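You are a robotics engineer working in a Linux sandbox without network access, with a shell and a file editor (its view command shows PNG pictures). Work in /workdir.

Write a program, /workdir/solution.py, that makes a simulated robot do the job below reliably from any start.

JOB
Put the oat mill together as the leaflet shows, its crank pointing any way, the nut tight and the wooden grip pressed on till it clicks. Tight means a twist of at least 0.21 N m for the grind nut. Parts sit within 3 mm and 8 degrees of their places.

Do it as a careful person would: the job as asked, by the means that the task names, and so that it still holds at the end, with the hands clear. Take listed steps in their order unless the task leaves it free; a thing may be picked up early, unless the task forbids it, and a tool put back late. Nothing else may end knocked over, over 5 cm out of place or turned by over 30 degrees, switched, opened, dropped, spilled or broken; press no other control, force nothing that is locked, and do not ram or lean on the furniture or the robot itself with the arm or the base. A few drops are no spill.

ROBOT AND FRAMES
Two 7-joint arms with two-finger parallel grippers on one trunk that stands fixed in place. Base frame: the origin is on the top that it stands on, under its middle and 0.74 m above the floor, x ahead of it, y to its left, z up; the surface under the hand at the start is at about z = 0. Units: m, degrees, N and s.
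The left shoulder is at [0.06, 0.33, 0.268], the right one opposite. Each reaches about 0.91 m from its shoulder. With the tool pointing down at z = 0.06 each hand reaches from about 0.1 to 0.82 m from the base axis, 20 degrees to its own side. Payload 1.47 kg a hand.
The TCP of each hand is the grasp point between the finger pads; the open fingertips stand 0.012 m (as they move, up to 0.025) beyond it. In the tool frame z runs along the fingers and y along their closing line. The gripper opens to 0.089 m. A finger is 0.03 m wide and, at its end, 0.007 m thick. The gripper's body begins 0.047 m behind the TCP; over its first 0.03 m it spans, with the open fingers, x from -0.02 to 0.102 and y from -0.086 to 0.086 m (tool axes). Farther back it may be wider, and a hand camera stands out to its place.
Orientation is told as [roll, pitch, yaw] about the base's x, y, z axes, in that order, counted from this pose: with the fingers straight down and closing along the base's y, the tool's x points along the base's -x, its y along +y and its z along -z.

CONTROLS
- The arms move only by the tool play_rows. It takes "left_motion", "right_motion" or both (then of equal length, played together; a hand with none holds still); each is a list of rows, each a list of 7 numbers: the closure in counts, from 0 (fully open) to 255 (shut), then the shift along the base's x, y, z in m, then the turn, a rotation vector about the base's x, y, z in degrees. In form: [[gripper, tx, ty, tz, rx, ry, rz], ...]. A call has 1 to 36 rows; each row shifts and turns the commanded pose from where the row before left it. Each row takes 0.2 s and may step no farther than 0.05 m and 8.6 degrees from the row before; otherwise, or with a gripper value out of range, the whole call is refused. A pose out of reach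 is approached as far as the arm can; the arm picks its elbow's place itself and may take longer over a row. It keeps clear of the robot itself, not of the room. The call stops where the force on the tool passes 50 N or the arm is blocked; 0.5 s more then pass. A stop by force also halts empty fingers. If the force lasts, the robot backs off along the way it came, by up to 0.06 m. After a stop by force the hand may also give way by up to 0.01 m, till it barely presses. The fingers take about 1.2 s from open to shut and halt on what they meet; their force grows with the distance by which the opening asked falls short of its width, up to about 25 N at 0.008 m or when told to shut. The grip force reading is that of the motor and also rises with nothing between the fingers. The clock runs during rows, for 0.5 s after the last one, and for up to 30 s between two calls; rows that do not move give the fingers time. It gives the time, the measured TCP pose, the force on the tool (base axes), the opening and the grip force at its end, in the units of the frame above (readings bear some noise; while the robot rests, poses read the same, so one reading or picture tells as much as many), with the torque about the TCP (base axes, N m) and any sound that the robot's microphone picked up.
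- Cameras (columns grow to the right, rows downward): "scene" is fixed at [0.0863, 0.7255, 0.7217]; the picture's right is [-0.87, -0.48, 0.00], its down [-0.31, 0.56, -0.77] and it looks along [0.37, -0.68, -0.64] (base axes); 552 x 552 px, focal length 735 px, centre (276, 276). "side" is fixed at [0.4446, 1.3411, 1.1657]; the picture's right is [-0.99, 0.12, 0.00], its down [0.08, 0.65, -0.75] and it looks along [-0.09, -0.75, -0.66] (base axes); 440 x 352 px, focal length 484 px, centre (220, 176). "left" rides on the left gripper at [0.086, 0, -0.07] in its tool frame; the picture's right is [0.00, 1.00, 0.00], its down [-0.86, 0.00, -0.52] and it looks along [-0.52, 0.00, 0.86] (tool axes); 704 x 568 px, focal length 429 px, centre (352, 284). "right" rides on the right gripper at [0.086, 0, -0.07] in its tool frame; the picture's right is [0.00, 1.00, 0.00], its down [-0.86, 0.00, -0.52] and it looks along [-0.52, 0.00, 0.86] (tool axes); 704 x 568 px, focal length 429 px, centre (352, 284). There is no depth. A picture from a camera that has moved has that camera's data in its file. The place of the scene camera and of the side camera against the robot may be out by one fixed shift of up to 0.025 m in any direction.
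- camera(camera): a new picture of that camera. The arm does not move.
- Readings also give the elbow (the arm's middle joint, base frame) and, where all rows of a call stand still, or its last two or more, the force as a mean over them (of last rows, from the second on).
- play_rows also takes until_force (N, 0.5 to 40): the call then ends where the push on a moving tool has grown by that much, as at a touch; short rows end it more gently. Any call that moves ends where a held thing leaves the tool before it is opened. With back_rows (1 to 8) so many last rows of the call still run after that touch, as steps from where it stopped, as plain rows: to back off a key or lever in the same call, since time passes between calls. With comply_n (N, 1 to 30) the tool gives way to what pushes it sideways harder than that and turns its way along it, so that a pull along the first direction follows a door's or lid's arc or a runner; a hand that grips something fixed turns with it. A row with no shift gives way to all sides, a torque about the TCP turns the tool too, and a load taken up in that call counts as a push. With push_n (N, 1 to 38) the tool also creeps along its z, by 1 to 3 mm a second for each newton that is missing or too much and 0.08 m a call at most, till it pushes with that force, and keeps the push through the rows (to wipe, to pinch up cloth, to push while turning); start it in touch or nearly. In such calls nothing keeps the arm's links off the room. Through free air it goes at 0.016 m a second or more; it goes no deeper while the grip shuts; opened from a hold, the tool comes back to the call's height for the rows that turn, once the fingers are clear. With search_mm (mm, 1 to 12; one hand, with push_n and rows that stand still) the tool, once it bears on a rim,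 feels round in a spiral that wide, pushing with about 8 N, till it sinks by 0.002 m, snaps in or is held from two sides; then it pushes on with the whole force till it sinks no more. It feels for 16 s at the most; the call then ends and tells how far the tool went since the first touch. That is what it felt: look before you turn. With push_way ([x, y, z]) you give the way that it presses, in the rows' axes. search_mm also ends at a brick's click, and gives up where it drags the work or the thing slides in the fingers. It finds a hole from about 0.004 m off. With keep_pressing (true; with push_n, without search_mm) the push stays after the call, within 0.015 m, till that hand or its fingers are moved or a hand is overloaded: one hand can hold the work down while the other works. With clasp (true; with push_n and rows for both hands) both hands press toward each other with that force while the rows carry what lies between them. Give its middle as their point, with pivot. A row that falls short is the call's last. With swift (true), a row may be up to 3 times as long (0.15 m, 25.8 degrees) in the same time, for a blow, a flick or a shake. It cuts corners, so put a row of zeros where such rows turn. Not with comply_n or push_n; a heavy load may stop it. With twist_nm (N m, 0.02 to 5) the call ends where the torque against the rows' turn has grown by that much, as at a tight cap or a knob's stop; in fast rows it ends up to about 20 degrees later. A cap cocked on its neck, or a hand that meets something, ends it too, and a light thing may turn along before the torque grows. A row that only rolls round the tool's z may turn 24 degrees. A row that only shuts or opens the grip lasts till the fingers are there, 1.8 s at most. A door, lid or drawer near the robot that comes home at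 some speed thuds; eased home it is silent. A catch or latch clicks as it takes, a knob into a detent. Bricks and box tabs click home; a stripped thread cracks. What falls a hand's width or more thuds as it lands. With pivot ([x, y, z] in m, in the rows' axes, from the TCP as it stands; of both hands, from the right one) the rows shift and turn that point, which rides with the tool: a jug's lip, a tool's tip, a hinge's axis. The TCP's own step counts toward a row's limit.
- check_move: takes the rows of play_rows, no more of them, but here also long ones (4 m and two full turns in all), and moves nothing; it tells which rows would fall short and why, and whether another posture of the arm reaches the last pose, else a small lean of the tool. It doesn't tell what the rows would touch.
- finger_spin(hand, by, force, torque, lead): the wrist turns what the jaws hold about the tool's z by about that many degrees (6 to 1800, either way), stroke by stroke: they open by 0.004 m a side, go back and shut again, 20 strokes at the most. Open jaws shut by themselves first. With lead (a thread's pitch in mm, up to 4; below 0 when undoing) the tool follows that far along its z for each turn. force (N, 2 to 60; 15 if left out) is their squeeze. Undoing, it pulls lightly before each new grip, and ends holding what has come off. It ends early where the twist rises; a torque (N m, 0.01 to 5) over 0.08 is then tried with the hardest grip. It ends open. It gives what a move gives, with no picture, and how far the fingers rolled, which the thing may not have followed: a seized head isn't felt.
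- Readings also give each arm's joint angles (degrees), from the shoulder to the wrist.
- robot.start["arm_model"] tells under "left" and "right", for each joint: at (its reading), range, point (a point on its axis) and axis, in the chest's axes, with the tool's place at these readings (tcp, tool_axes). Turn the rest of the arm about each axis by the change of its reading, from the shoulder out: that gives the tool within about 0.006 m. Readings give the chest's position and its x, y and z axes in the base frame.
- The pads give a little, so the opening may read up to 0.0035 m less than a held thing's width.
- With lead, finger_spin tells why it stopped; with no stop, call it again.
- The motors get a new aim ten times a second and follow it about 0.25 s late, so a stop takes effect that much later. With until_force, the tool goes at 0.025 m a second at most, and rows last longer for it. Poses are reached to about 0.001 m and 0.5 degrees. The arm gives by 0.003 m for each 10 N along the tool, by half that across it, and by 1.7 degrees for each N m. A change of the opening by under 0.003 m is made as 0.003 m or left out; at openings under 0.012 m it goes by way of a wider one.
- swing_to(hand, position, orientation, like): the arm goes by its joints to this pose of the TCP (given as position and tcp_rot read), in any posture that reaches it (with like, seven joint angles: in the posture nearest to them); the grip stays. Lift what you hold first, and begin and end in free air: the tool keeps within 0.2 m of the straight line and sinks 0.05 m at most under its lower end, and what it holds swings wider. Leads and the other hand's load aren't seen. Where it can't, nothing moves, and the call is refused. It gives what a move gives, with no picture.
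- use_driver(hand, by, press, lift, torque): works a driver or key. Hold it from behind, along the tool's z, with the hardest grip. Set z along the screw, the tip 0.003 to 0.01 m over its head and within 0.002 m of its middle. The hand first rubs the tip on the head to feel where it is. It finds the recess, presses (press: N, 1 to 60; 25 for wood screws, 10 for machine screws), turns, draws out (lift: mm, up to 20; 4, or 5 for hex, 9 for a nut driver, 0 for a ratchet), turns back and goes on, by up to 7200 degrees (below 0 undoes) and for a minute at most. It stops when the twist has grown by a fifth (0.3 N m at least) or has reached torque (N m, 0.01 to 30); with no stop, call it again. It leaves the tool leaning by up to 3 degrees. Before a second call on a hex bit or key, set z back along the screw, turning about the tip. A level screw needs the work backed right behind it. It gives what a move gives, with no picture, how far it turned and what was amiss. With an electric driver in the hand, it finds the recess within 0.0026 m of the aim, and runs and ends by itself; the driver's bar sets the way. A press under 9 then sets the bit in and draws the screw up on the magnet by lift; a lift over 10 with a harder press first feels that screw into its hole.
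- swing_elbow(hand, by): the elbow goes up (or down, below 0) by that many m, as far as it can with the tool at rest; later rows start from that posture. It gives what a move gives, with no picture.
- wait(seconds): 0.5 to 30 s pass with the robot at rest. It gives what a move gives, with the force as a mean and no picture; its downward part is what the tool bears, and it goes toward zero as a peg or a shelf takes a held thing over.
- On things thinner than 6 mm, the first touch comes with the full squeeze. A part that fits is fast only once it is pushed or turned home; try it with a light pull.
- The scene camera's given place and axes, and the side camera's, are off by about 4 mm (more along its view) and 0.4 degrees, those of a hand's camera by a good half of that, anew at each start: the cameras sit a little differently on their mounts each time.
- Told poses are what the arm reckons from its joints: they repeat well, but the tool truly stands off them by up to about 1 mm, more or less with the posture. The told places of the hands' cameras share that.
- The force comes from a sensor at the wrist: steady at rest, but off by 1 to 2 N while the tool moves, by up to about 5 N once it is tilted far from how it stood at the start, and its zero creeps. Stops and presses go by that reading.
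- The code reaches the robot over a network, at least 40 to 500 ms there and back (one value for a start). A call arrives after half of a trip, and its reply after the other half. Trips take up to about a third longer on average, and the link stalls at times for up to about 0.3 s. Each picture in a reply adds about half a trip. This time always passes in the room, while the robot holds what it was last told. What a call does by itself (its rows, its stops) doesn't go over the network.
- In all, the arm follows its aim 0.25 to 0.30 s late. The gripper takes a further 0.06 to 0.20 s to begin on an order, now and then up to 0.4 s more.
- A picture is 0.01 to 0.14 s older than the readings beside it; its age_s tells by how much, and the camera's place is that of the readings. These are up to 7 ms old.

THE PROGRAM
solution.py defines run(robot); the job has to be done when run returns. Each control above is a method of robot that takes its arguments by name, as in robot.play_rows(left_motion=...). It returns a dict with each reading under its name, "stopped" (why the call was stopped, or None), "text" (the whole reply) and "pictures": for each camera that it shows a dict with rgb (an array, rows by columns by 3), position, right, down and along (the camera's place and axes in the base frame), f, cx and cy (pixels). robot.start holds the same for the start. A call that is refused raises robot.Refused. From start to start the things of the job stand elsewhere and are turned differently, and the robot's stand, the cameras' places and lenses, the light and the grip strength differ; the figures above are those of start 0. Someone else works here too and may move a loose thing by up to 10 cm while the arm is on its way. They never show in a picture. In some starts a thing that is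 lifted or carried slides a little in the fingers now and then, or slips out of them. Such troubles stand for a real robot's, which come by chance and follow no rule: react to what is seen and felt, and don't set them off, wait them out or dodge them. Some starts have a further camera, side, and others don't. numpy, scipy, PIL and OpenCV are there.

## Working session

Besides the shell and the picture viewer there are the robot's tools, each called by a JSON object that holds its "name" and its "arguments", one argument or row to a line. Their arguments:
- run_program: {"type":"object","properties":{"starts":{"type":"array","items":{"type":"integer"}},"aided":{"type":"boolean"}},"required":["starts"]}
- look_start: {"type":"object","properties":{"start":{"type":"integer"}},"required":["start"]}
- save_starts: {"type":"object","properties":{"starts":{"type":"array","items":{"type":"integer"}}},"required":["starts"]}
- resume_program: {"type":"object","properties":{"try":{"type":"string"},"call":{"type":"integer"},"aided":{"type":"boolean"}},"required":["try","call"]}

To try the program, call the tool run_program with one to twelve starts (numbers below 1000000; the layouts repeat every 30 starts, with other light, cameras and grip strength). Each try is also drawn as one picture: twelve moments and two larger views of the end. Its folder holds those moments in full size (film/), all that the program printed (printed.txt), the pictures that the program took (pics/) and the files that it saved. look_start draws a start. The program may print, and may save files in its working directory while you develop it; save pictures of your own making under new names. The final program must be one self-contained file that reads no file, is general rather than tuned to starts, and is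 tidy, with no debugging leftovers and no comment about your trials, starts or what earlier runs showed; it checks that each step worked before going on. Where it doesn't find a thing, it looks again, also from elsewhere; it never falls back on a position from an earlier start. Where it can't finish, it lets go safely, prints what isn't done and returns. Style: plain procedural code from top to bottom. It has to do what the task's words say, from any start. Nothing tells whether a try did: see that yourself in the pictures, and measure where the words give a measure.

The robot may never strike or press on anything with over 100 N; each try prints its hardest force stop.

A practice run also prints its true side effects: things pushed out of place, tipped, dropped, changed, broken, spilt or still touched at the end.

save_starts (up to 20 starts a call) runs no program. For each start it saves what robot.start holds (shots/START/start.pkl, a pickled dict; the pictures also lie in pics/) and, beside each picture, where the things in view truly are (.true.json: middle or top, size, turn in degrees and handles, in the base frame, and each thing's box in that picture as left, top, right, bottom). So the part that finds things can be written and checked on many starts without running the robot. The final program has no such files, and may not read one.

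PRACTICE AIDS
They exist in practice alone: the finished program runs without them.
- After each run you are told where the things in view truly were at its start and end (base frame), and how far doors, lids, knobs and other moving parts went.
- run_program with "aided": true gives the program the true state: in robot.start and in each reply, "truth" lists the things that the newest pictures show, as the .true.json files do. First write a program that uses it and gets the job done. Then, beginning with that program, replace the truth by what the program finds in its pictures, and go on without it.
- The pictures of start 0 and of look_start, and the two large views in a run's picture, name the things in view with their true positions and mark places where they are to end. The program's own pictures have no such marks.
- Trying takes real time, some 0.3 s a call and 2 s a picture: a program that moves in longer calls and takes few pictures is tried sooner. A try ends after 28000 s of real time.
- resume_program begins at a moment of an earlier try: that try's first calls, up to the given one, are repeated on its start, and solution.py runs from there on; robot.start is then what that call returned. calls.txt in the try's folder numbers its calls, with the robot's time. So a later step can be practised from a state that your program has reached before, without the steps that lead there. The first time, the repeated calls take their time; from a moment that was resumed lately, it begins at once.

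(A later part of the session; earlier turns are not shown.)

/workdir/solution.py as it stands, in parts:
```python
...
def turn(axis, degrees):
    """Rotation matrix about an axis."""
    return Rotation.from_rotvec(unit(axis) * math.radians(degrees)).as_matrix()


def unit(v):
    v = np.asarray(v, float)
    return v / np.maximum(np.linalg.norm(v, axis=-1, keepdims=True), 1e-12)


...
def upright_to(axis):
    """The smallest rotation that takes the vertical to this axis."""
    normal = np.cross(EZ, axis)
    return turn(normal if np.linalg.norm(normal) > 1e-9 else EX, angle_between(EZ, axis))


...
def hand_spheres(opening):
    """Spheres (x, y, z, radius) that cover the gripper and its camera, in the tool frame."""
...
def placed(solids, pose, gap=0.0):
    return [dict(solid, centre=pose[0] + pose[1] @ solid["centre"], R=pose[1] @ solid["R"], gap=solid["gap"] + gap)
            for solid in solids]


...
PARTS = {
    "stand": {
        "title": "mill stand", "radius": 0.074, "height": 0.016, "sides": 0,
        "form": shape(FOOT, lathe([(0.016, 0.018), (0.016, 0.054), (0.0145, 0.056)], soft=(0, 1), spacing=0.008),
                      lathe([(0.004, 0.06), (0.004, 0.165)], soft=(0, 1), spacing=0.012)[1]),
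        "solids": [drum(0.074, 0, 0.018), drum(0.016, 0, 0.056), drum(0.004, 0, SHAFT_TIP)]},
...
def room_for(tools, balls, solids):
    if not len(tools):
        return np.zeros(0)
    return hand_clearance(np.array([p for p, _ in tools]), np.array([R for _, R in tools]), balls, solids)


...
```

```bash
cd /workdir && grep -n -E "set_opening" solution.py | cut -c1-170; sed -n 1236,1345p solution.py
```

```text
454:def set_opening(robot, world, hand, opening):
1257:    set_opening(robot, world, hand, FULL_OPENING)
1562:    set_opening(robot, world, hand, opening)
1622:                set_opening(robot, world, hand, FULL_OPENING)
1715:        set_opening(robot, world, hand, opening)
# ---------------------------------------------------------------- looking round

OPEN_HAND, SHUT_HAND = hand_spheres(FULL_OPENING), hand_spheres(0)
SURVEY_VIEWS = ((0.33, -0.14, -90), (0.44, -0.28, 180), (0.33, -0.40, 90))
PARKING_VIEW = (0.3, -0.42, 90)


def go(robot, world, hand, routes, costs, balls, solids):
    """Swings to the beginning of the best route; gives its index, or None if there is none."""
    for _ in range(4):
        planned = plan(world, hand, routes, costs, balls, solids)
        if planned is None:
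            return None
        if swing(robot, world, hand, planned[2]):
            return planned[1]
        check_hold(world)
    return None


def go_to_view(robot, world, hand, x, y, yaw, solids, height=0.42):
    """Puts the hand's camera over this place, looking down; y and yaw count as for the right hand."""
    set_opening(robot, world, hand, FULL_OPENING)
    rotations = [tool_rotation(SIDE[hand] * (yaw + off), 18) for off in (0, -10, 10, -25, 25)]
    routes = [[(np.array([x, SIDE[hand] * y, height]) - R @ CAMERA_ON_TOOL, R)] for R in rotations]
    return go(robot, world, hand, routes, np.array([0, 0, 0, 0.5, 0.5]), OPEN_HAND, solids) is not None


def park(robot, world, hand):
    """Takes an empty hand up and to its own side."""
    for view, height in ((PARKING_VIEW, 0.6), (SURVEY_VIEWS[2], 0.42)):
        if hand not in world["parked"] and go_to_view(robot, world, hand, *view, solids_of(world), height):
            world["parked"].add(hand)


def survey(robot, world, hand, solids, aside=0.0):
    """Pictures of this hand's half of the table from three sides."""
    pictures = []
    for x, y, yaw in SURVEY_VIEWS:
        if go_to_view(robot, world, hand, x - abs(aside), y + aside, yaw, solids):
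            pictures.append(take_picture(robot, world, hand))
    return pictures


def table_spots(world):
    middle = np.mean([position for position, _ in world["boards"]], 0)
    return grid((0.31, middle[1]), 0.35, 0.6, 0.004)


def look_round(robot, world):
    """Finds the room, the stand and the parts, and works out from them how the cameras sit on the hands."""
    world["room"] += [
        block((0.3, 0, 0.09), np.eye(3), (2, 2, 0.18)), block((0.75, 0, 0.1), np.eye(3), (0.35, 2, 0.36)),
        block((0.3, -1.0, 0.5), np.eye(3), (3, 1, 2)), block((1.15, 0, 0.5), np.eye(3), (1, 3, 2)),
        block((0.9, 0, 1.2), np.eye(3), (1, 3, 1))]
    pictures = {hand: [] for hand in HANDS}
    for aside in (0.0, 0.05):
        for hand in HANDS:
            pictures[hand] += survey(robot, world, hand, world["room"], aside)
        bodies = all(pictures.values()) and read_room(world, pictures)
        if bodies:
            break
    else:
        raise Trouble("the parts boards are not found")
    every = pictures["left"] + pictures["right"]
    for name in ("stand", "pan", "hopper", "runner", "bed", "crank", "sleeve", "nut", "collar", "grip"):
        score, pose = search(world, name, every, table_spots(world))
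        if score > FAINT:
            world["poses"][name] = pose
        if score > 0.7 and is_level(pose):
            bodies.append({"form": PARTS[name]["form"], "pose": pose, "pictures": every,
                           "firm": stiffness((0.005, 0.005, 0.0001), (0.02, 0.02, 4))})
    fit(world, bodies, (0.002, 0.0015, 0.001), calibrate=True)
    bodies += [own_fingers(pictures[hand]) for hand in HANDS]
    fit(world, bodies, (0.004, 0.003, 0.003, 0.002, 0.0015, 0.001), calibrate=True)
    if "stand" not in world["poses"]:
        find_again(robot, world, "stand")


def in_tool_frame(picture):
    return dict(picture, told=compose(invert(picture["tool"]), picture["told"]), tool=(np.zeros(3), np.eye(3)))


def own_fingers(pictures):
    """One hand's open fingers as a body to be fitted in that hand's pictures."""
    pictures = [dict(in_tool_frame(picture), fingers=0 * picture["fingers"]) for picture in pictures]
    return {"form": OPEN_FINGERS, "pose": (np.zeros(3), np.eye(3)), "pictures": pictures, "firm": stiffness(0.0002, 0.05)}


def stack_solids(world):
    """What has been put on the stand so far."""
    return [solid for name in world["mill"][1:] for solid in placed(PARTS[name]["solids"], world["poses"][name])]


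def look_at_mill(world, pictures):
    """Brings the mill's place up to date; tells how far it has moved, or None if it isn't seen."""
    form = shape(FOOT, PAN_RIM, SHAFT) if "pan" in world["mill"] else PARTS["stand"]["form"]
    position, R = world["poses"]["stand"]
    spots = grid(position, 0.111, 0.111, 0.003)
    support, views = edge_support(world, pictures, form, spots, np.tile(R, (len(spots), 1, 1)), 0.002)
    support *= np.minimum(views / min(len(pictures), 2) / 0.5, 1)
    results = []
    for start, bonus in ((position, 0.1), (spots[np.argmax(support)], 0.0)):
        body = {"form": form, "pose": (start, R), "pictures": pictures, "firm": stiffness((0.005, 0.005, 0.0003), 0.02)}
        fit(world, [body], [0.003, 0.002, 0.0015, 0.001])
        score, views = edge_support(world, pictures, form, body["pose"][0][None], R[None], 0.0006)
        results.append((score[0] * min(views[0] / 0.3, 1) + bonus, (body["pose"][0] - position) * (1, 1, 0)))
    score, moved = best_of(*results)
    if score < 0.3:
        return None
    for name in world["mill"]:
```

```bash
cd /workdir && sed -n 1584,2000p solution.py
```

```text
def over(grasp, up):
    return shifted(grasp["tool"], way_up(grasp["tool"][1]) * up)


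def drawn_back(tool, distance):
    return shifted(tool, -distance * tool[1][:, 2])


def is_level(pose):
    return pose[1][2, 2] > 0.9999


def hands_for(world, name):
    """Both hands, the one on a part's side first."""
    return HANDS if world["poses"][name][0][1] > 0 else HANDS[::-1]


def sight_past_mill(world, point, tools):
    """By how much the line from the hand's camera to a point misses the mill, for each pose of the tool."""
    cameras = np.array([position + R @ CAMERA_ON_TOOL for position, R in tools])
    return clearance(point + np.linspace(0.1, 1, 24)[:, None] * (cameras - point)[:, None], 0, stack_solids(world))


def inspect(robot, world, name):
    """Close pictures of a part from both of its ends; none if it isn't there."""
    views = list(itertools.product(range(-80, 81, 20), (0, 15, 30), (0.085, 0.13, 0.19)))
    costs = np.array([abs(off) / 40 + lean / 20 + distance * 40 for off, lean, distance in views])
    pictures, looked = [], False
    for hand in hands_for(world, name):
        park(robot, world, other_hand(hand))
        facing = heading(world["poses"][name][1][:, 2])
        for end in (0, 180):
            middle, solids = middle_of(name, world["poses"][name]), solids_of(world)
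            rotations = [tool_rotation(facing + end + off, lean) for off, lean, _ in views]
            tools = [(middle - R[:, 2] * view[2], R) for R, view in zip(rotations, views)]
            free = np.flatnonzero(room_for(tools, OPEN_HAND, solids) > 0.012)
            total = costs + np.maximum(0.012 - sight_past_mill(world, middle, tools), 0) * 300
            if len(free) and go(robot, world, hand, [[tools[k]] for k in free], total[free], OPEN_HAND, solids) is not None:
                set_opening(robot, world, hand, FULL_OPENING)
                pictures, looked = still_true(world, name, pictures, take_picture(robot, world, hand)), True
        if looked:
            break
    return pictures


def still_true(world, name, pictures, new):
    """Looks at a part in a new picture and those of the earlier ones in which it lies at the same place."""
    if pictures:
        known = world["poses"][name]
        score = look_at(world, name, pictures + [new])
        if min(merit_of(world, name, [picture], world["poses"][name]) for picture in pictures + [new]) > max(0.5 * score, 0.25):
            world["score"] = score
            return pictures + [new]
        world["poses"][name] = known
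    world["score"] = look_at(world, name, [new])
    return [new] if world["score"] > FAINT else []


def give_up_lead(world, name):
    """Notes that a part is not where it was thought to be."""
    pose = world["poses"].pop(name)
    world["last seen"][name] = pose[0]
    world["false leads"].setdefault(name, []).append(tube(middle_of(name, pose), np.eye(3), 0.008, 0.03))
    raise Trouble("the %s is not where it seemed to be" % PARTS[name]["title"])


def pushing_poses(top, heights):
    """Poses of shut fingers that stand right behind the origin, to push a thing of this height along x; with costs."""
    balls, poses = SHUT_HAND, []
    for yaw, roll, pitch, high in itertools.product(range(0, 360, 90), (-36, -20, 0, 20, 36), (-35, -15, 0, 20, 40), heights):
        R = turn(EX, roll) @ turn(EY, -pitch) @ tool_rotation(yaw)
        centres = balls[:, :3] @ R.T
        lift = high - (centres[:, 2] - balls[:, 3]).min()
        pushing = centres[centres[:, 2] + lift < top - 0.001]
        if len(pushing) and R[2, 2] < -0.6:
            front = pushing[pushing[:, 0] > pushing[:, 0].max() - 0.002]
            right, left = front[:, 1].min() - 0.0035, front[:, 1].max() + 0.0035
            for aside, handicap in (((left + right) / 2, 0), (left, 1.5), (right, 1.5), (left + 0.0035, 4), (right - 0.0035, 4)):
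                cost = handicap + (abs(roll) + abs(pitch)) / 40 + high * 100 + 0.01 / (left - right)
                poses.append(((np.array([-front[:, 0].max() - 0.0035, -aside, lift]), R), cost))
    return poses


def pushes_for(world, name):
    """Routes of shut fingers that push a part to where it has more room, and their costs."""
    pose, balls = world["poses"][name], SHUT_HAND
    hull, others = hull_of(name) @ pose[1].T + pose[0], solids_of(world, name)
    bulk = rims_of(placed(PARTS[name]["solids"], pose)[0]) if name == "crank" else hull
    ground = ground_height(world, bulk.mean(0)[None])[0]
    centre = bulk.mean(0) * (1, 1, 0) + EZ * ground
    blocking = props_for(world, name, ground)
    now = clearance(hull[None], 0, blocking)[0]
    funnel = np.vstack([ring(r, z, (0, 1), (0, 1), count=16)[:, :3] for r, z in ((0.022, 0.005), (0.04, 0.01), (0.07, 0.04))])
    fingers, routes, costs = pushing_poses(bulk[:, 2].max() - ground, (0.002, 0.012)), [], []
    for R in (turn(EZ, angle) for angle in range(0, 360, 15) if fingers):
        way = R[:, 0]
        starts = [compose((centre + way * (((bulk - centre) @ way).min() - 0.006), R), tool) for tool, _ in fingers]
        room = np.min([room_for([shifted(start, EZ * up) for start in starts], balls, solids_of(world))
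                       for up in (0, 0.02, 0.06)], 0)
        for length in (0.025, 0.05, 0.08, 0.11):
            fine, end = np.flatnonzero(room > 0.0005), centre + way * length
            room[fine] = np.min([room[fine]] + [room_for([shifted(starts[k], way * (length + more)) for k in fine], balls, others)
                                                for more in (-0.01, 0.006)], 0)
            sweep = clearance(hull + np.linspace(0, length, 12)[:, None, None] * way, 0, blocking).min()
            crowding = np.mean(clearance((end + funnel)[:, None], 0, blocking + world["cloth"]) < 0.004)
            cost = crowding * 30 + length * 8 + max(min(now, 0.002) - sweep - 0.001, 0) * 700
            cost += np.linalg.norm(np.maximum(np.abs(end[:2] - (0.35, 0)) - (0.1, 0.36), 0)) * 30 + max(0.12 - end[0], 0) * 150
            for k in np.flatnonzero(room > 0.0005):
                routes.append([shifted(starts[k], EZ * 0.06), starts[k], shifted(starts[k], way * (length + 0.006))])
                costs.append(cost + fingers[k][1] + max(0.002 - room[k], 0) * 500)
    return routes, np.array(costs)


def tipping_pushes(world):
    """Routes of shut fingers that tip the crank from its side onto its base, and their costs."""
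    position, R = world["poses"]["crank"]
    radius, way = PARTS["crank"]["radius"], unit(R[:, 2] * (-1, -1, 0))
    behind = position + R[:, 2] * (PARTS["crank"]["height"] + 0.006) - EZ * radius, turn(EZ, heading(way))
    fingers = pushing_poses(2 * radius, (1.35 * radius,))
    starts = [compose(behind, tool) for tool, _ in fingers]
    routes = [[shifted(start, EZ * 0.06), start, shifted(start, way * 0.026)] for start in starts]
    room = np.min([room_for([route[k] for route in routes], SHUT_HAND, solids_of(world, *but))
                   for k, but in enumerate(([], [], ["crank"]))], 0)
    fine = np.flatnonzero(room > 0.0015)
    return [routes[k] for k in fine], np.array([fingers[k][1] for k in fine])


def go_with_either(robot, world, name, routes, costs, opening):
    """Swings whichever hand can do it to the beginning of a route at a part; gives that hand and the route."""
    for hand in hands_for(world, name) if routes else ():
        park(robot, world, other_hand(hand))
        set_opening(robot, world, hand, opening)
        index = go(robot, world, hand, routes, costs, hand_spheres(opening), solids_of(world))
        if index is not None:
            world["tried from"].append(routes[index][1][0])
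            return hand, routes[index]
    return None, None


def push_clear(robot, world, name):
    """Pushes a part onto its base, or to where it has more room; tells whether there was a way to."""
    on_its_side = name == "crank" and abs(world["poses"][name][1][2, 1]) > 0.7
    routes, costs = tipping_pushes(world) if on_its_side and len(world["tried from"]) % 3 < 2 else ([], [])
    if not routes:
        routes, costs = pushes_for(world, name)
    for tried in world["tried from"]:
        costs = costs + [2.5 * (np.linalg.norm(start[0] - tried) < 0.015) for _, start, _ in routes]
    hand, route = go_with_either(robot, world, name, routes, costs, 0)
    if hand:
        _, start, end = route
        if not move(robot, world, hand, start, 0.005, until_force=6):
            move(robot, world, hand, end, 0.004, until_force=8)
        pushed = (tool_pose(world, hand)[0] - start[0]) * (1, 1, 0)
        world["poses"][name] = shifted(world["poses"][name], pushed - 0.006 * unit(pushed))
        rise(robot, world, hand, 0.1)
        if not inspect(robot, world, name):
            find_again(robot, world, name)
    return hand is not None


def end_holds(name):
    """Ways to hold a part by its two ends, in the terms of holds_of."""
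    radius, height, holds = PARTS[name]["radius"], PARTS[name]["height"], []
    for sign, reach, aside in itertools.product((-1, 1), (0.3, 0, -0.25), (-0.01, -0.005, 0, 0.005, 0.01)):
        R = np.stack([sign * EY, sign * EZ, EX], 1)
        position = EZ * height / 2 + R @ (aside, 0, radius * reach - fingertip(height))
        holds.append(((position, R), 90, abs(aside) * 100 - reach * 4))
    return holds * (name not in ("pan", "hopper"))


def pinches_for(world, name, holds, width, gape):
    """Routes along the fingers to those holds by which a part can be drawn out of where it lies, and their costs."""
    position, R = world["poses"][name]
    from_mill = heading(R.T @ (position - world["poses"]["stand"][0]))
    spins = range(0, 360, 90) if name == "sleeve" else from_mill + np.arange(0, 360, 10)
    frames = [(position, R @ turn(EZ, spin)) for spin in spins]
    options = [(compose(frame, hold), cost) for frame in frames for hold, _, cost in holds
               if frame[1][2] @ hold[1][:, 2] < -0.7 and abs(frame[1][2] @ hold[1][:, 1]) < 0.55]
    costs = np.array([cost + (1 + tool[1][2, 2]) * 8 for tool, cost in options])
    tools = [tool for tool, _ in options]
    for opening, back, but in [(width, 0, [name])] + [(gape, back, []) for back in (0, 0.01, 0.02, 0.04, 0.08)]:
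        room = room_for([drawn_back(tool, back) for tool in tools], hand_spheres(opening), solids_of(world, *but))
        fine = np.flatnonzero(room > 0)
        tools, costs = [tools[k] for k in fine], (costs + np.maximum(0.003 - room, 0) * 200)[fine]
    hull, props, best = hull_of(name) @ R.T + position, props_for(world, name, 1), {}
    for k in np.argsort(costs):
        best.setdefault(tools[k][1].round(3).tobytes(), k)
    for k in best.values():
        sweep = clearance(hull - np.linspace(0.005, 0.08, 12)[:, None, None] * tools[k][1][:, 2], 0, props)
        costs[k] += max(-sweep.min(), 0) * 1000
    return [[drawn_back(tools[k], back) for back in (0.08, 0.04, 0)] for k in best.values()], costs[list(best.values())]


def lift_clear(robot, world, name):
    """Takes a part by any hold that there is and carries it to a free place; tells whether there was a way to."""
    for by_ends, margin in itertools.product((True, False), (0.014, 0.008)):
        holds, width = (end_holds(name), PARTS[name]["height"]) if by_ends else (holds_of(name), width_of(name))
        routes, costs = pinches_for(world, name, holds, width, width + margin)
        hand, route = go_with_either(robot, world, name, routes, costs, width + margin)
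        if hand:
            break
    else:
        return False
    if move(robot, world, hand, route[1], 0.01) or move(robot, world, hand, route[2], 0.004, until_force=6):
        move(robot, world, hand, route[0], 0.01)
    else:
        pick_up(robot, world, name, hand, by_ends, -route[2][1][:, 2])
        set_down(robot, world)
    return True


def make_room(robot, world, name):
    """Moves a part that the fingers can't get round: by lifting and by pushing in turn."""
    position, R = world["poses"][name]
    hard_to_push = name == "crank" or abs(R[2, 2]) < 0.55 or ground_height(world, position[None])[0] > BOARD_SIZE[2]
    lift_first = len(world["tried from"]) % 2 == 0 if hard_to_push else len(world["tried from"]) % 3 == 2
    ways = (lift_clear, push_clear) if lift_first else (push_clear, lift_clear)
    world["misses"] = []
    if on_shaft(world, name) or not any(way(robot, world, name) for way in ways):
        world["last seen"][name] = world["poses"].pop(name)[0]
    raise Trouble("the fingers can't get round the %s" % PARTS[name]["title"])


def descend(robot, world, name, hand, grasp, pictures):
    """Brings open fingers down round a part, looking on the way; gives the grasp that they are at, or None."""
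    world["closure"][hand] = closure_for(grasp["gape"])
    stop = move(robot, world, hand, over(grasp, 0.04), 0.012)
    pictures = still_true(world, name, pictures, take_picture(robot, world, hand))
    if stop or len(pictures) < 2:
        return None
    if not on_shaft(world, name):
        world["poses"][name] = polish(world, name, pictures, world["poses"][name], 0.001)[1]
    grasp = same_grasp(world, name, grasp)
    if grasp is None or not can_follow(robot, world, hand, over(grasp, 0.03), grasp["tool"]):
        return None
    world["closure"][hand], world["poses"][name] = closure_for(grasp["gape"]), grasp["pose"]
    stop = move(robot, world, hand, over(grasp, 0.03), 0.012) or \
        move(robot, world, hand, over(grasp, 0.003), 0.004, until_force=6) or move(robot, world, hand, grasp["tool"])
    last = take_picture(robot, world, hand)
    score, pose = polish(world, name, [last], grasp["pose"])
    moved = np.linalg.norm(middle_of(name, pose) - middle_of(name, grasp["pose"]))
    return grasp if not stop and score > 0.45 * world["score"] and moved < 0.005 else None


def reach_round(robot, world, name):
    """Brings the better hand's fingers round a part; gives the hand and the grasp, or None to begin again."""
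    pictures, arrived = [], None
    if (on_shaft(world, name) or is_level(world["poses"][name])) and len(world["misses"]) < 7:
        arrived = go_over(robot, world, name)
    if arrived is None:
        pictures = inspect(robot, world, name)
        if not pictures:
            give_up_lead(world, name)
        arrived = go_over(robot, world, name) if len(world["misses"]) < 7 else None
    if arrived is None:
        return make_room(robot, world, name)
    hand, planned = arrived
    pictures = still_true(world, name, pictures, take_picture(robot, world, hand))
    if not pictures:
        give_up_lead(world, name)
    if is_level(world["poses"][name]):
        pictures = pictures[-1:]
    grasp = same_grasp(world, name, planned)
    if grasp and can_follow(robot, world, hand, over(grasp, 0.04), grasp["tool"]):
        grasp = descend(robot, world, name, hand, grasp, pictures)
        if grasp:
            return hand, grasp
        rise(robot, world, hand, 0.06)
    world["misses"].append((hand, planned["tool"]))
    return None


def rise(robot, world, hand, height):
    """Takes the hand up; an empty one that is held up backs off along its fingers first."""
    tool = world["aim"][hand]
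    way = (EZ if world["held"] else way_up(tool[1])) * height
    if move(robot, world, hand, shifted(tool, way), 0.012) and not world["held"]:
        back = -0.03 * tool[1][:, 2]
        move(robot, world, hand, shifted(world["aim"][hand], back), 0.008, until_force=10)
        move(robot, world, hand, shifted(tool, way + back), 0.012)


def is_holding(world):
    held = world["held"]
    return abs(opening_of(world, held["hand"]) - held["width"] + 0.001) < 0.0045


def check_hold(world):
    if world["held"] and not is_holding(world):
        raise Trouble("the %s is not in the fingers" % PARTS[world["held"]["name"]]["title"])


def pick_up(robot, world, name, hand, by_ends=False, way=EZ):
    """Shuts the fingers that stand round a part, and lifts it."""
    lift = lift_for(world, name)
    set_fingers(robot, world, hand, 0)
    position, R = compose(invert(tool_pose(world, hand)), world["poses"][name])
    axis = unit(R[:, 2] * (EY if by_ends else EX + EZ))
    middle = middle_of(name, (position, R)) * (1, 0, 1)
    R = turn(np.cross(R[:, 2], axis) + 1e-9, angle_between(R[:, 2], axis)) @ R
    world["held"] = {"name": name, "hand": hand, "pose": (middle - axis * PARTS[name]["height"] / 2, R),
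                     "sure": is_level(world["poses"][name]), "by ends": by_ends,
                     "width": PARTS[name]["height"] if by_ends else width_of(name)}
    check_hold(world)
    move(robot, world, hand, shifted(world["aim"][hand], way * 0.02), 0.005)
    move(robot, world, hand, shifted(world["aim"][hand], way * (lift - 0.02)), 0.012)
    check_hold(world)
    world["false leads"].pop(name, None)
    world["misses"], world["tried from"] = [], []


def look_in_hand(world, pictures):
    """Measures how the held part sits in the fingers."""
    held = world["held"]
    name, (position, R) = held["name"], held["pose"]
    form, pictures = PARTS[name]["form"], [dict(in_tool_frame(picture), **{"hidden by": []}) for picture in pictures]
    pivot = position + R[:, 2] * np.mean(PARTS[name]["held"][1:])
    about = np.stack([np.cross(EY, R[:, 2]), EY, R[:, 2]], 1)
    results, aside = [], np.arange(-0.003, 0.0031, 0.00075) - position[1]
    for across, handicap in (((0,), 0.0), (np.arange(-0.01, 0.0101, 0.0015), 0.15 if held["sure"] else 0.05)):
        slides = np.array([(x, y, z, pitch) for x in across for y in aside for z in np.arange(-0.016, 0.0081, 0.001)
                           for pitch in range(-42, 43, 6)])
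        turns = from_rotvec(np.radians(slides[:, 3:]) * EY)
        positions = pivot + turns @ (position - pivot) + slides[:, :3] @ about.T
        support = edge_support(world, pictures[-1:], form, positions, turns @ R, 0.0006)[0]
        k = np.argmax(support - np.linalg.norm(slides * (12, 12, 8, 0.003), axis=1))
        spreads = (0.0006 if handicap else 0.00015, 0.0006, 0.001), (0.1, 2 if slides[k, 3] else 0.3, 2)
        body = {"form": form, "pose": (positions[k], turns[k] @ R), "pictures": pictures, "firm": stiffness(*spreads, about)}
        fit(world, [body], [0.0015, 0.0015])
        aside = [body["pose"][0][1] - position[1]]
        if PARTS[name]["sides"] == 4 and name != "sleeve":
            body["pose"] = best_spin(world, name, pictures, body["pose"])
        fit(world, [body], [0.0012, 0.0008, 0.0008])
        score = edge_support(world, pictures, form, body["pose"][0][None], body["pose"][1][None], 0.0003)[0][0]
        results.append((score - handicap, body["pose"]))
        if score > 0.75 and held["sure"]:
            break
    score, pose = best_of(*results)
    held["pose"] = right_way_round(world, name, pictures, pose) if score > FAINT else pose
    return score


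def tool_for(world, pose):
    """The tool's pose that puts the held part there."""
    return compose(pose, invert(world["held"]["pose"]))


def held_pose(world):
    return compose(tool_pose(world, world["held"]["hand"]), world["held"]["pose"])


def loaded_hand(world):
    """Spheres that cover the hand and what it holds."""
    held = world["held"]
    points = hull_of(held["name"]) @ held["pose"][1].T + held["pose"][0]
    return np.vstack([hand_spheres(held["width"]), np.column_stack([points, np.full(len(points), 0.004)])])


def present_hold(world):
    """The held part's hold in the terms of holds_of, and the turn of the part about its axis in it."""
    position, R = invert(world["held"]["pose"])
    spin = turn(EZ, heading(R[:, 1]) - 90)
    position, R = spin.T @ position, spin.T @ R
    return ((position, R), math.degrees(math.atan2(R[2, 0], -R[0, 0])), 0.0), spin


def free_spots(world, name):
    """Level places with room round them, and what each costs."""
    hand = world["held"]["hand"]
    spots = grid((0.33, -0.2 * SIDE[hand]), 0.12, 0.22, 0.02)
    reach = PARTS[name]["radius"] + 0.025 * (name == "crank")
    tall = [solid for solid in solids_of(world, name) + world["cloth"] if not is_floor(solid)]
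    room = clearance((spots + 0.018 * EZ)[:, None], reach, tall)
    edge = np.min([np.abs(outside_board(spots, board)) for board in world["boards"]], 0) - reach
    from_shoulder = np.linalg.norm((spots - world["model"][hand]["point"][0])[:, :2], axis=1)
    costs = np.maximum(0.07 - room, 0) * 30 + np.maximum(0.03 - edge, 0) * 40 + np.abs(from_shoulder - 0.34) * 4
    costs[(room < 0.012) | (edge < 0.004)] = np.inf
    chosen = []
    while len(chosen) < 7 and costs.min() < np.inf:
        k = np.argmin(costs)
        chosen.append((spots[k], costs[k]))
        costs[np.linalg.norm(spots - spots[k], axis=1) < 0.05] = np.inf
    return chosen


def lower(robot, world, hand, depth, step, force):
    """Goes straight down till it is that deep or meets something; tells whether it did meet something."""
    count = max(1, math.ceil(depth / step))
    stop = play(robot, world, hand, [[world["closure"][hand], 0, 0, -float(depth) / count, 0, 0, 0]] * count, until_force=force)
    check_hold(world)
    return bool(stop)


def let_go(robot, world, height, margin=0.014, back=0.0):
    """Opens the fingers, draws them back by so much and takes the hand straight up."""
    name, hand = world["held"]["name"], world["held"]["hand"]
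    world["poses"][name] = held_pose(world)
    set_fingers(robot, world, hand, world["held"]["width"] + margin)
    world["held"], tool = None, world["aim"][hand]
    if back:
        move(robot, world, hand, drawn_back(tool, back), 0.005, until_force=8)
    rise(robot, world, hand, height)


def ways_to_stand(robot, world):
    """The tilts at which the held part can be let go, the best first, and its turn about its own axis for them."""
    held = world["held"]
    name, fingers = held["name"], held["pose"][1][2]
    if held["by ends"]:
        spin = turn(EZ, math.copysign(90, fingers[1]) if name == "crank" else heading(fingers))
        return (55, 63, 90) if PARTS[name]["height"] <= PARTS[name]["radius"] else (90,), spin
    look_in_hand(world, [take_picture(robot, world, held["hand"])])
    hold, spin = present_hold(world)
    tilts, cost = setting_tilts(name, [hold], False)
    if cost[0] == np.inf and abs(hold[1]) > 70:
        tilts, cost = setting_tilts(name, [hold], True)
    return tilts if cost[0] < np.inf else [np.clip(hold[1], -20, 35) - hold[1]], spin
```

```bash
cd /workdir && sed -n 2222,2336p solution.py
```

```text
def put_on(robot, world, name):
    hand = world["held"]["hand"]
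    for _ in range(3):
        aim = go_to_mill(robot, world, name)
        world["heard"] = ""
        if enter(robot, world, name, aim):
            if name == "nut":
                lower(robot, world, hand, 0.006, 0.001, 3)
                world["poses"]["nut"], world["held"] = held_pose(world), None
                return tighten(robot, world, hand)
            if name == "grip":
                hub = world["poses"]["crank"][0]
                world["poses"]["crank"] = hub, turn(EZ, heading(held_pose(world)[0] - hub))
            if slide_home(robot, world, name) or name == "grip":
                let_go(robot, world, SHAFT_TIP + 0.025 - PARTS[name]["seat"])
                if look_at(world, name, [take_picture(robot, world, hand)]) < FAINT:
                    find_again(robot, world, name)
                return
        world["held"]["sure"] = False
        rise(robot, world, hand, SHAFT_TIP + 0.015 - height_of_held(world))
    raise Trouble("the %s does not go on" % PARTS[name]["title"])


def is_seated(world, name):
    position, R = world["poses"][name]
    return on_shaft(world, name) and abs(position[2] - PARTS[name]["seat"]) < 0.003 and R[2, 2] > 0.99


def has_gone_in(world, name):
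    """Whether a part needs no more carrying."""
    if name in ("nut", "grip"):
        return on_shaft(world, name) and world["poses"][name][0][2] < target_of(name)[1] - 0.003
    return is_seated(world, name)


def free_hands(robot, world):
    """After a mishap: puts down what is still held, and takes the hands up."""
    held = world["held"]
    if held and is_holding(world):
        try:
            rise(robot, world, held["hand"], max(SHAFT_TIP + 0.015 - height_of_held(world), 0))
            set_down(robot, world)
        except (Trouble, robot.Refused) as trouble:
            print("Mishap:", trouble)
    if world["held"] and not is_holding(world):
        world["last seen"][held["name"]] = held_pose(world)[0]
        del world["poses"][held["name"]]
        world["held"] = None
        set_fingers(robot, world, held["hand"], gape_for(held["name"]))
    for hand in HANDS:
        height = tool_pose(world, hand)[0][2]
        if world["held"] is None and height < 0.2:
            rise(robot, world, hand, 0.22 - height)


def advance(robot, world, name):
    """Does the next thing that a part needs; tells whether it is finished."""
    if world["held"]:
        put_on(robot, world, name)
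    elif name not in world["poses"]:
        find_again(robot, world, name)
    elif not has_gone_in(world, name) or name == "nut" and name not in world["fast"]:
        hand, grasp = reach_round(robot, world, name) or (None, None)
        if hand and name == "nut" and has_gone_in(world, name):
            tighten(robot, world, hand)
        elif hand and has_gone_in(world, name):
            rise(robot, world, hand, SHAFT_TIP + 0.025 - PARTS[name]["seat"])
        elif hand:
            pick_up(robot, world, name, hand)
            if not grasp["direct"]:
                set_down(robot, world)
    elif name == "grip" and name not in world["fast"]:
        press_home(robot, world)
    else:
        return True
    return False


def fit_part(robot, world, name):
    """Gets one part into its place, taking up the thread again after a mishap."""
    mishaps = []
    for _ in range(64):
        try:
            if advance(robot, world, name):
                world["mill"].append(name)
                world["barred"], world["misses"] = {hand: [] for hand in HANDS}, []
                world["poses"][name] = seat_of(world, name, heading(world["poses"][name][1][:, 0]))
                return
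        except (Trouble, robot.Refused) as trouble:
            mishaps.append(str(trouble))
            if mishaps.count(str(trouble)) > (2 if "not found" in str(trouble) else 9):
                raise Trouble(str(trouble))
            print("Mishap:", trouble)
            free_hands(robot, world)
    raise Trouble("the %s is not in its place" % PARTS[name]["title"])


def run(robot):
    world = new_world(robot)
    try:
        look_round(robot, world)
        for name in ORDER:
            fit_part(robot, world, name)
        print("The oat mill is put together.")
    except (Trouble, robot.Refused) as trouble:
        free_hands(robot, world)
        print("Stopped, as %s. Not done: %s." % (
            trouble, ", ".join(PARTS[name]["title"] for name in ORDER if name not in world["mill"])))
    if world["held"]:
        hand = world["held"]["hand"]
        move(robot, world, hand, shifted(world["aim"][hand], -EZ * height_of_held(world)), 0.004, until_force=5)
        let_go(robot, world, 0.1)
    for hand in HANDS:
        park(robot, world, hand)
```

```bash
cd /workdir && sed -n 1532,1568p solution.py; sed -n 2001,2060p solution.py; grep -n -A6 "^def room_for" solution.py; grep -n -A8 "^def part_solids" solution.py; grep -n -A7 '"crank": {' solution.py; grep -n -A6 "^def way_up" solution.py; grep -n -A10 "^def placed" solution.py
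```

```text
def lift_for(world, name):
    """How far a part is raised straight up before the arm swings."""
    return SHAFT_TIP + 0.015 - world["poses"][name][0][2] if on_shaft(world, name) else 0.085


def go_over(robot, world, name):
    """Brings the better hand over the part; gives that hand and the grasp that it has in view, or None."""
    grasps = grasps_for(world, name)
    if not grasps:
        return None
    lift = max(lift_for(world, name), 0.06)
    routes = [[over(grasp, up) for up in (lift, lift / 2, 0)] for grasp in grasps]
    costs = np.array([grasp["cost"] + sum(3.0 for _, tool in world["misses"] if are_alike(tool, grasp["tool"]))
                      for grasp in grasps])
    solids = solids_of(world)
    near, far = hands_for(world, name)
    choice = None
    for hand, opening, handicap in ((near, FULL_OPENING, 0.0), (near, gape_for(name), 0.5), (far, FULL_OPENING, 2.0)):
        handicap += sum(1.0 for missed_by, _ in world["misses"] if missed_by == hand)
        if choice is None or choice[0] > costs.min() + handicap + 2.5:
            park(robot, world, other_hand(hand))
            planned = plan(world, hand, routes, costs + handicap, hand_spheres(opening), solids)
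            if planned and (choice is None or planned[0] < choice[0]):
                choice = (*planned, hand, opening)
    if choice is None:
        return None
    _, index, path, hand, opening = choice
    park(robot, world, other_hand(hand))
    set_opening(robot, world, hand, opening)
    path = joint_path(world, hand, path[-1], hand_spheres(opening), solids)
    if not path or not swing(robot, world, hand, path):
        world["misses"].append((hand, grasps[index]["tool"]))
        raise Trouble("the arm does not get over the %s" % PARTS[name]["title"])
    return hand, grasps[index]



def set_down(robot, world):
    """Stands the held part on a free place, as upright as the hold allows."""
    name, hand, by_ends = (world["held"][key] for key in ("name", "hand", "by ends"))
    tilts, spin = ways_to_stand(robot, world)
    margin, back = 0.01 if by_ends else 0.018, 0.075 * (by_ends or name == "crank" and abs(tilts[0]) > 45)
    routes, costs, solids, opened = [], [], solids_of(world, name), hand_spheres(world["held"]["width"] + margin)
    for (spot, spot_cost), (rank, tilt) in itertools.product(free_spots(world, name), enumerate(tilts)):
        rotations = np.array([turn(EZ, yaw) @ turn(EY, tilt) @ spin.T for yaw in range(0, 360, 30)])
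        tools = [tool_for(world, pose) for pose in zip(at_rest(world, name, np.tile(spot, (12, 1)), rotations), rotations)]
        ways = [[shifted(tool, EZ * up) for up in (0.07, 0.035, 0.002)] +
                [shifted(drawn_back(tool, back), EZ * up) for up in (0, 0.07) if back] for tool in tools]
        room = np.min([room_for(poses, opened, solids) for poses in zip(*ways)]
                      + [room_for(tools, loaded_hand(world), props_for(world, name, 1))], 0)
        routes += [way for way, free in zip(ways, room) if free > 0]
        costs += [spot_cost + 3 * rank] * int(np.sum(room > 0))
    index = go(robot, world, hand, routes, np.array(costs), loaded_hand(world), solids) if routes else None
    if index is None:
        raise Trouble("there is no place for the %s" % PARTS[name]["title"])
    check_hold(world)
    move(robot, world, hand, shifted(routes[index][2], EZ * 0.023), 0.015)
    lower(robot, world, hand, 0.02, 0.004, 5) or lower(robot, world, hand, 0.009, 0.001, 3)
    position, R = held_pose(world)
    topples = back > 0 and R[2, 2] > 0.15
    let_go(robot, world, 0.07, margin, back)
    rested = upright_to(R[:, 2]).T @ R if R[2, 2] > 0.8 or topples else R
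    middle = middle_of(name, (position, R)) - R[:, 2] * PARTS[name]["radius"] * topples
    world["poses"][name] = at_rest(world, name, middle[None], rested[None])[0], rested
    look_at(world, name, [take_picture(robot, world, hand)])


# ---------------------------------------------------------------- putting the parts on

NUT_TWIST = 0.28
NUT_LEAD = 0.00125


def target_of(name):
    """The part whose top a part goes over, and the height at which they meet."""
    if name in ("runner", "hopper", "crank"):
        return "sleeve", 0.141
    return {"pan": ("stand", 0.056), "grip": ("crank", 0.153)}.get(name, ("stand", SHAFT_TIP))


def best_swing(world, pictures, pose):
    """Swings the crank round the shaft till its arm fits."""
    for swung, tolerance in ((np.arange(-180, 180, 2), 0.0015), (np.arange(-5, 5.1, 0.25), 0.0004)):
        rotations = np.array([turn(EZ, angle) @ pose[1] for angle in swung])
        support, views = edge_support(world, pictures, CRANK_ARM, np.tile(pose[0], (len(swung), 1)), rotations, tolerance)
        support *= np.minimum(views / len(pictures) / 0.7, 1)
        pose = pose[0], rotations[np.argmax(support - np.minimum(np.abs(swung) * 0.004, 0.15))]
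    return pose


def aim_for(world, name, pictures):
    """The point, and for a square the turn, at which the held part has to enter."""
    target, _ = target_of(name)
    body = {"form": PARTS[target]["form"], "pose": world["poses"][target], "pictures": pictures,
            "firm": stiffness((0.002, 0.002, 0.0005), (0.02, 0.02, 3))}
1439:def room_for(tools, balls, solids):
1440-    if not len(tools):
1441-        return np.zeros(0)
1442-    return hand_clearance(np.array([p for p, _ in tools]), np.array([R for _, R in tools]), balls, solids)
1443-
1444-
1445-def fitting_costs(world, name, holds):
1198:def part_solids(world, *but):
1199-    return [solid for name, pose in world["poses"].items() if name not in but
1200-            for solid in placed(PARTS[name]["solids"], pose)]
1201-
1202-
1203-def solids_of(world, *but):
1204-    """Everything that is to be kept clear of, except the parts named."""
1205-    return world["room"] + world["holders"] + part_solids(world, *but)
1206-
630:    "crank": {
631-        "title": "black crank", "radius": 0.016, "height": 0.016, "sides": 1, "seat": 0.128, "held": (0.016, 0, 0.016),
632-        "form": shape(lathe([(0.016, 0), (0.016, 0.016)]), both_faces(square_hole, 0.0073, 0.016), CRANK_ARM),
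633-        "solids": [drum(0.016, 0, 0.016), block((0.04, 0, 0.0035), np.eye(3), (0.056, 0.014, 0.007)),
634-                   drum(0.008, 0, 0.007, x=0.066), drum(0.004, 0, 0.025, x=0.066)]},
635-    "collar": {
636-        "title": "white collar", "radius": 0.012, "height": 0.009, "sides": 0, "seat": 0.144, "held": (0.012, 0, 0.009),
637-        "form": shape(lathe([(0.012, 0), (0.012, 0.009)], spacing=0.003), both_faces(face_ring, 0.0044, 0.0085, count=12)),
1479:def way_up(R):
1480-    """The direction nearest to the vertical in which open fingers come away from what is between them."""
1481-    return unit(EZ - R[:, 1] * R[2, 1])
1482-
1483-
1484-def holds_at(world, name, pose):
1485-    """The holds of a part in this pose that the hand can take from above and that lead on."""
545:def placed(solids, pose, gap=0.0):
546-    return [dict(solid, centre=pose[0] + pose[1] @ solid["centre"], R=pose[1] @ solid["R"], gap=solid["gap"] + gap)
547-            for solid in solids]
548-
549-
550-def outline(form, eyes):
551-    """Edge points, their tangents and their weights (0 if hidden) as seen from each eye, in the shape's frame."""
552-    edges, walls = form
553-    front = [eyes @ n.T - (n * edges[:, :3]).sum(1) > 0.004 for n in (edges[:, 6:9], edges[:, 9:12])]
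554-    seen = np.where(edges[:, 12] > 0, front[0] | front[1], front[0] ^ front[1]) * edges[:, 13]
555-    points = [np.broadcast_to(edges[:, :3], (len(eyes), len(edges), 3))]
```

```bash
cd /workdir && sed -n 1484,1531p solution.py; python3 - <<'E'
import importlib.util, numpy as np
sp=importlib.util.spec_from_file_location('s','/workdir/solution.py'); s=importlib.util.module_from_spec(sp); sp.loader.exec_module(s)
from scipy.spatial.transform import Rotation
c={'position': [0.3097, -0.0768, 0.2069]}
R=Rotation.from_euler('xyz',[0,54,90],degrees=True).as_matrix()@s.TOOL_DOWN
p=np.array(c['position'])-R@s.CAMERA_ON_TOOL; print(p)
sol=s.placed(s.PARTS['crank']['solids'],(np.array([.422,.018,.128]),s.turn(s.EZ,-121)))
for w in (0,.024,.042,.06,.075,.0887): print(w, s.room_for([(p,R)],s.hand_spheres(w),sol))
R=Rotation.from_euler('xyz',[-.3,54.1,88.1],degrees=True).as_matrix()@s.TOOL_DOWN
p=np.array([0.3068,-0.0908,0.095])
sol=s.placed(s.PARTS['crank']['solids'],(np.array([.4305,.024,.132]),s.upright_to(s.unit([.004,.006,.129]))@s.turn(s.EZ,-118)))
print('in touch', s.room_for([(p,R)],s.hand_spheres(.0861),sol))
E
```

```text
def holds_at(world, name, pose):
    """The holds of a part in this pose that the hand can take from above and that lead on."""
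    holds = holds_of(name)
    fitting = fitting_costs(world, name, holds)
    setting = setting_tilts(name, holds, bool(pose[1][2, 2] < -0.35))[1]
    if name == "nut" and not is_level(pose):
        fitting[:] = np.inf
    useful = [(hold, fit_cost, set_cost) for hold, fit_cost, set_cost in zip(holds, fitting, setting)
              if min(fit_cost, set_cost) < np.inf]
    options = []
    spins = {"sleeve": range(0, 360, 90), "crank": (0, -18, 18) + (180, 162, 198) * bool(pose[1][2, 2] > 0)}
    for spin in spins.get(name, range(0, 360, 15)):
        frame = compose(pose, (np.zeros(3), turn(EZ, spin)))
        for (hold, lean, cost), fit_cost, set_cost in useful:
            tool = compose(frame, hold)
            if tool[1][2, 2] < -0.45 and abs(tool[1][2, 1]) < 0.45:
                cost += min(fit_cost, set_cost) + abs(tool[1][2, 1]) * 2 + max(tool[1][2, 2] + 0.85, 0) * 3
                cost += 2.0 * (name == "crank" and spin % 180 != 0)
                options.append({"tool": tool, "cost": cost, "direct": fit_cost <= set_cost, "pose": pose,
                                "kind": (spin, lean, pose is world["poses"][name])})
    return options


def grasps_for(world, name):
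    """Tool poses that take the part where it lies, with their costs, and whether each can put it straight into the mill."""
    pose, others = world["poses"][name], solids_of(world, name)
    poses = [pose] + [turned_over(name, pose)] * (name in REVERSIBLE)
    options = [option for way in poses if len(poses) == 1 or way[1][2, 2] > -0.5 for option in holds_at(world, name, way)]
    shut = room_for([option["tool"] for option in options], hand_spheres(width_of(name)), others)
    options, shut = [option for option, room in zip(options, shut) if room > 0.0012], shut[shut > 0.0012]
    tools = [option["tool"] for option in options]
    floors = [solid for solid in others if is_floor(solid)]
    around = [solid for solid in solids_of(world) if not is_floor(solid)]
    best = {}
    for margin, handicap in ((0.018, 0.0), (0.009, 2.0)):
        gaping = hand_spheres(width_of(name) + margin)
        room = np.min([room_for([shifted(tool, way_up(tool[1]) * up) for tool in tools], gaping, around)
                       for up in (0, 0.012, 0.025, 0.045, 0.07)], 0)
        low = np.minimum(shut, room_for(tools, gaping, floors))
        crowding = np.maximum(0.006 - room, 0) * 400 + np.maximum(0.0025 - low, 0) * 250 + handicap
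        crowding += np.maximum(0.005 - room_for(tools, gaping, world["cloth"]), 0) * 120
        for option, extra in zip(options, np.where((room > 0.001) & (low > 0.0012), crowding, np.inf)):
            if option["cost"] + extra < best.get(option["kind"], {"cost": np.inf})["cost"]:
                best[option["kind"]] = dict(option, cost=option["cost"] + extra, gape=width_of(name) + margin)
        if len(best) > 20:
            break
    least = min((option["cost"] for option in best.values()), default=0)
    return [dict(option, least=least) for option in best.values()]
[ 0.3097     -0.08288166  0.09617957]
0 [0.01382588]
0.024 [0.01382588]
0.042 [0.00751099]
0.06 [0.00012803]
0.075 [-0.00801286]
0.0887 [-0.01319163]
in touch [-0.00458421]
```

```bash
cd /workdir && cat ed.py; grep -n "set_opening" src/*.py; grep -n -A12 "^def go_to_view" src/*.py; grep -n -B3 -A8 "_, index, path, hand, opening = choice" src/*.py
```

```text
import re
def sub(f,a,b,n=1):
    f=[x for x in __import__("glob").glob("/workdir/src/%s*"%f)][0]
    s=open(f).read()
    assert s.count(a)>=1,(f,a)
    assert n!=1 or s.count(a)==1,(f,a,s.count(a))
    open(f,'w').write(s.replace(a,b))
def func(f,name,new):
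    f=[x for x in __import__("glob").glob("/workdir/src/%s*"%f)][0]
    s=open(f).read()
    m=re.search(r'^def %s\(.*?(?=^\n\n|\Z)'%name,s,re.S|re.M)
    open(f,'w').write(s[:m.start()]+new.lstrip('\n')+s[m.end():])
src/p1_arm.py:385:def set_opening(robot, world, hand, opening):
src/p5_handle.py:22:    set_opening(robot, world, hand, FULL_OPENING)
src/p5_handle.py:335:    set_opening(robot, world, hand, opening)
src/p5_handle.py:395:                set_opening(robot, world, hand, FULL_OPENING)
src/p5_handle.py:488:        set_opening(robot, world, hand, opening)
src/p5_handle.py:20:def go_to_view(robot, world, hand, x, y, yaw, solids, height=0.42):
src/p5_handle.py-21-    """Puts the hand's camera over this place, looking down; y and yaw count as for the right hand."""
src/p5_handle.py-22-    set_opening(robot, world, hand, FULL_OPENING)
src/p5_handle.py-23-    rotations = [tool_rotation(SIDE[hand] * (yaw + off), 18) for off in (0, -10, 10, -25, 25)]
src/p5_handle.py-24-    routes = [[(np.array([x, SIDE[hand] * y, height]) - R @ CAMERA_ON_TOOL, R)] for R in rotations]
src/p5_handle.py-25-    return go(robot, world, hand, routes, np.array([0, 0, 0, 0.5, 0.5]), OPEN_HAND, solids) is not None
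src/p5_handle.py-26-
src/p5_handle.py-27-
src/p5_handle.py-28-def park(robot, world, hand):
src/p5_handle.py-29-    """Takes an empty hand up and to its own side."""
src/p5_handle.py-30-    for view, height in ((PARKING_VIEW, 0.6), (SURVEY_VIEWS[2], 0.42)):
src/p5_handle.py-31-        if hand not in world["parked"] and go_to_view(robot, world, hand, *view, solids_of(world), height):
src/p5_handle.py-32-            world["parked"].add(hand)
src/p5_handle.py-329-                choice = (*planned, hand, opening)
src/p5_handle.py-330-    if choice is None:
src/p5_handle.py-331-        return None
src/p5_handle.py:332:    _, index, path, hand, opening = choice
src/p5_handle.py-333-    log(" grasp", name, hand, grasps[index]["kind"], "direct", grasps[index]["direct"], round(grasps[index]["cost"], 2), "of", len(grasps), "total", round(choice[0], 2), path[-1].round(), opening)  #DBG
src/p5_handle.py-334-    park(robot, world, other_hand(hand))
src/p5_handle.py-335-    set_opening(robot, world, hand, opening)
src/p5_handle.py-336-    path = joint_path(world, hand, path[-1], hand_spheres(opening), solids)
src/p5_handle.py-337-    if not path or not swing(robot, world, hand, path):
src/p5_handle.py-338-        world["misses"].append((hand, grasps[index]["tool"]))
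src/p5_handle.py-339-        raise Trouble("the arm does not get over the %s" % PARTS[name]["title"])
src/p5_handle.py-340-    return hand, grasps[index]
```

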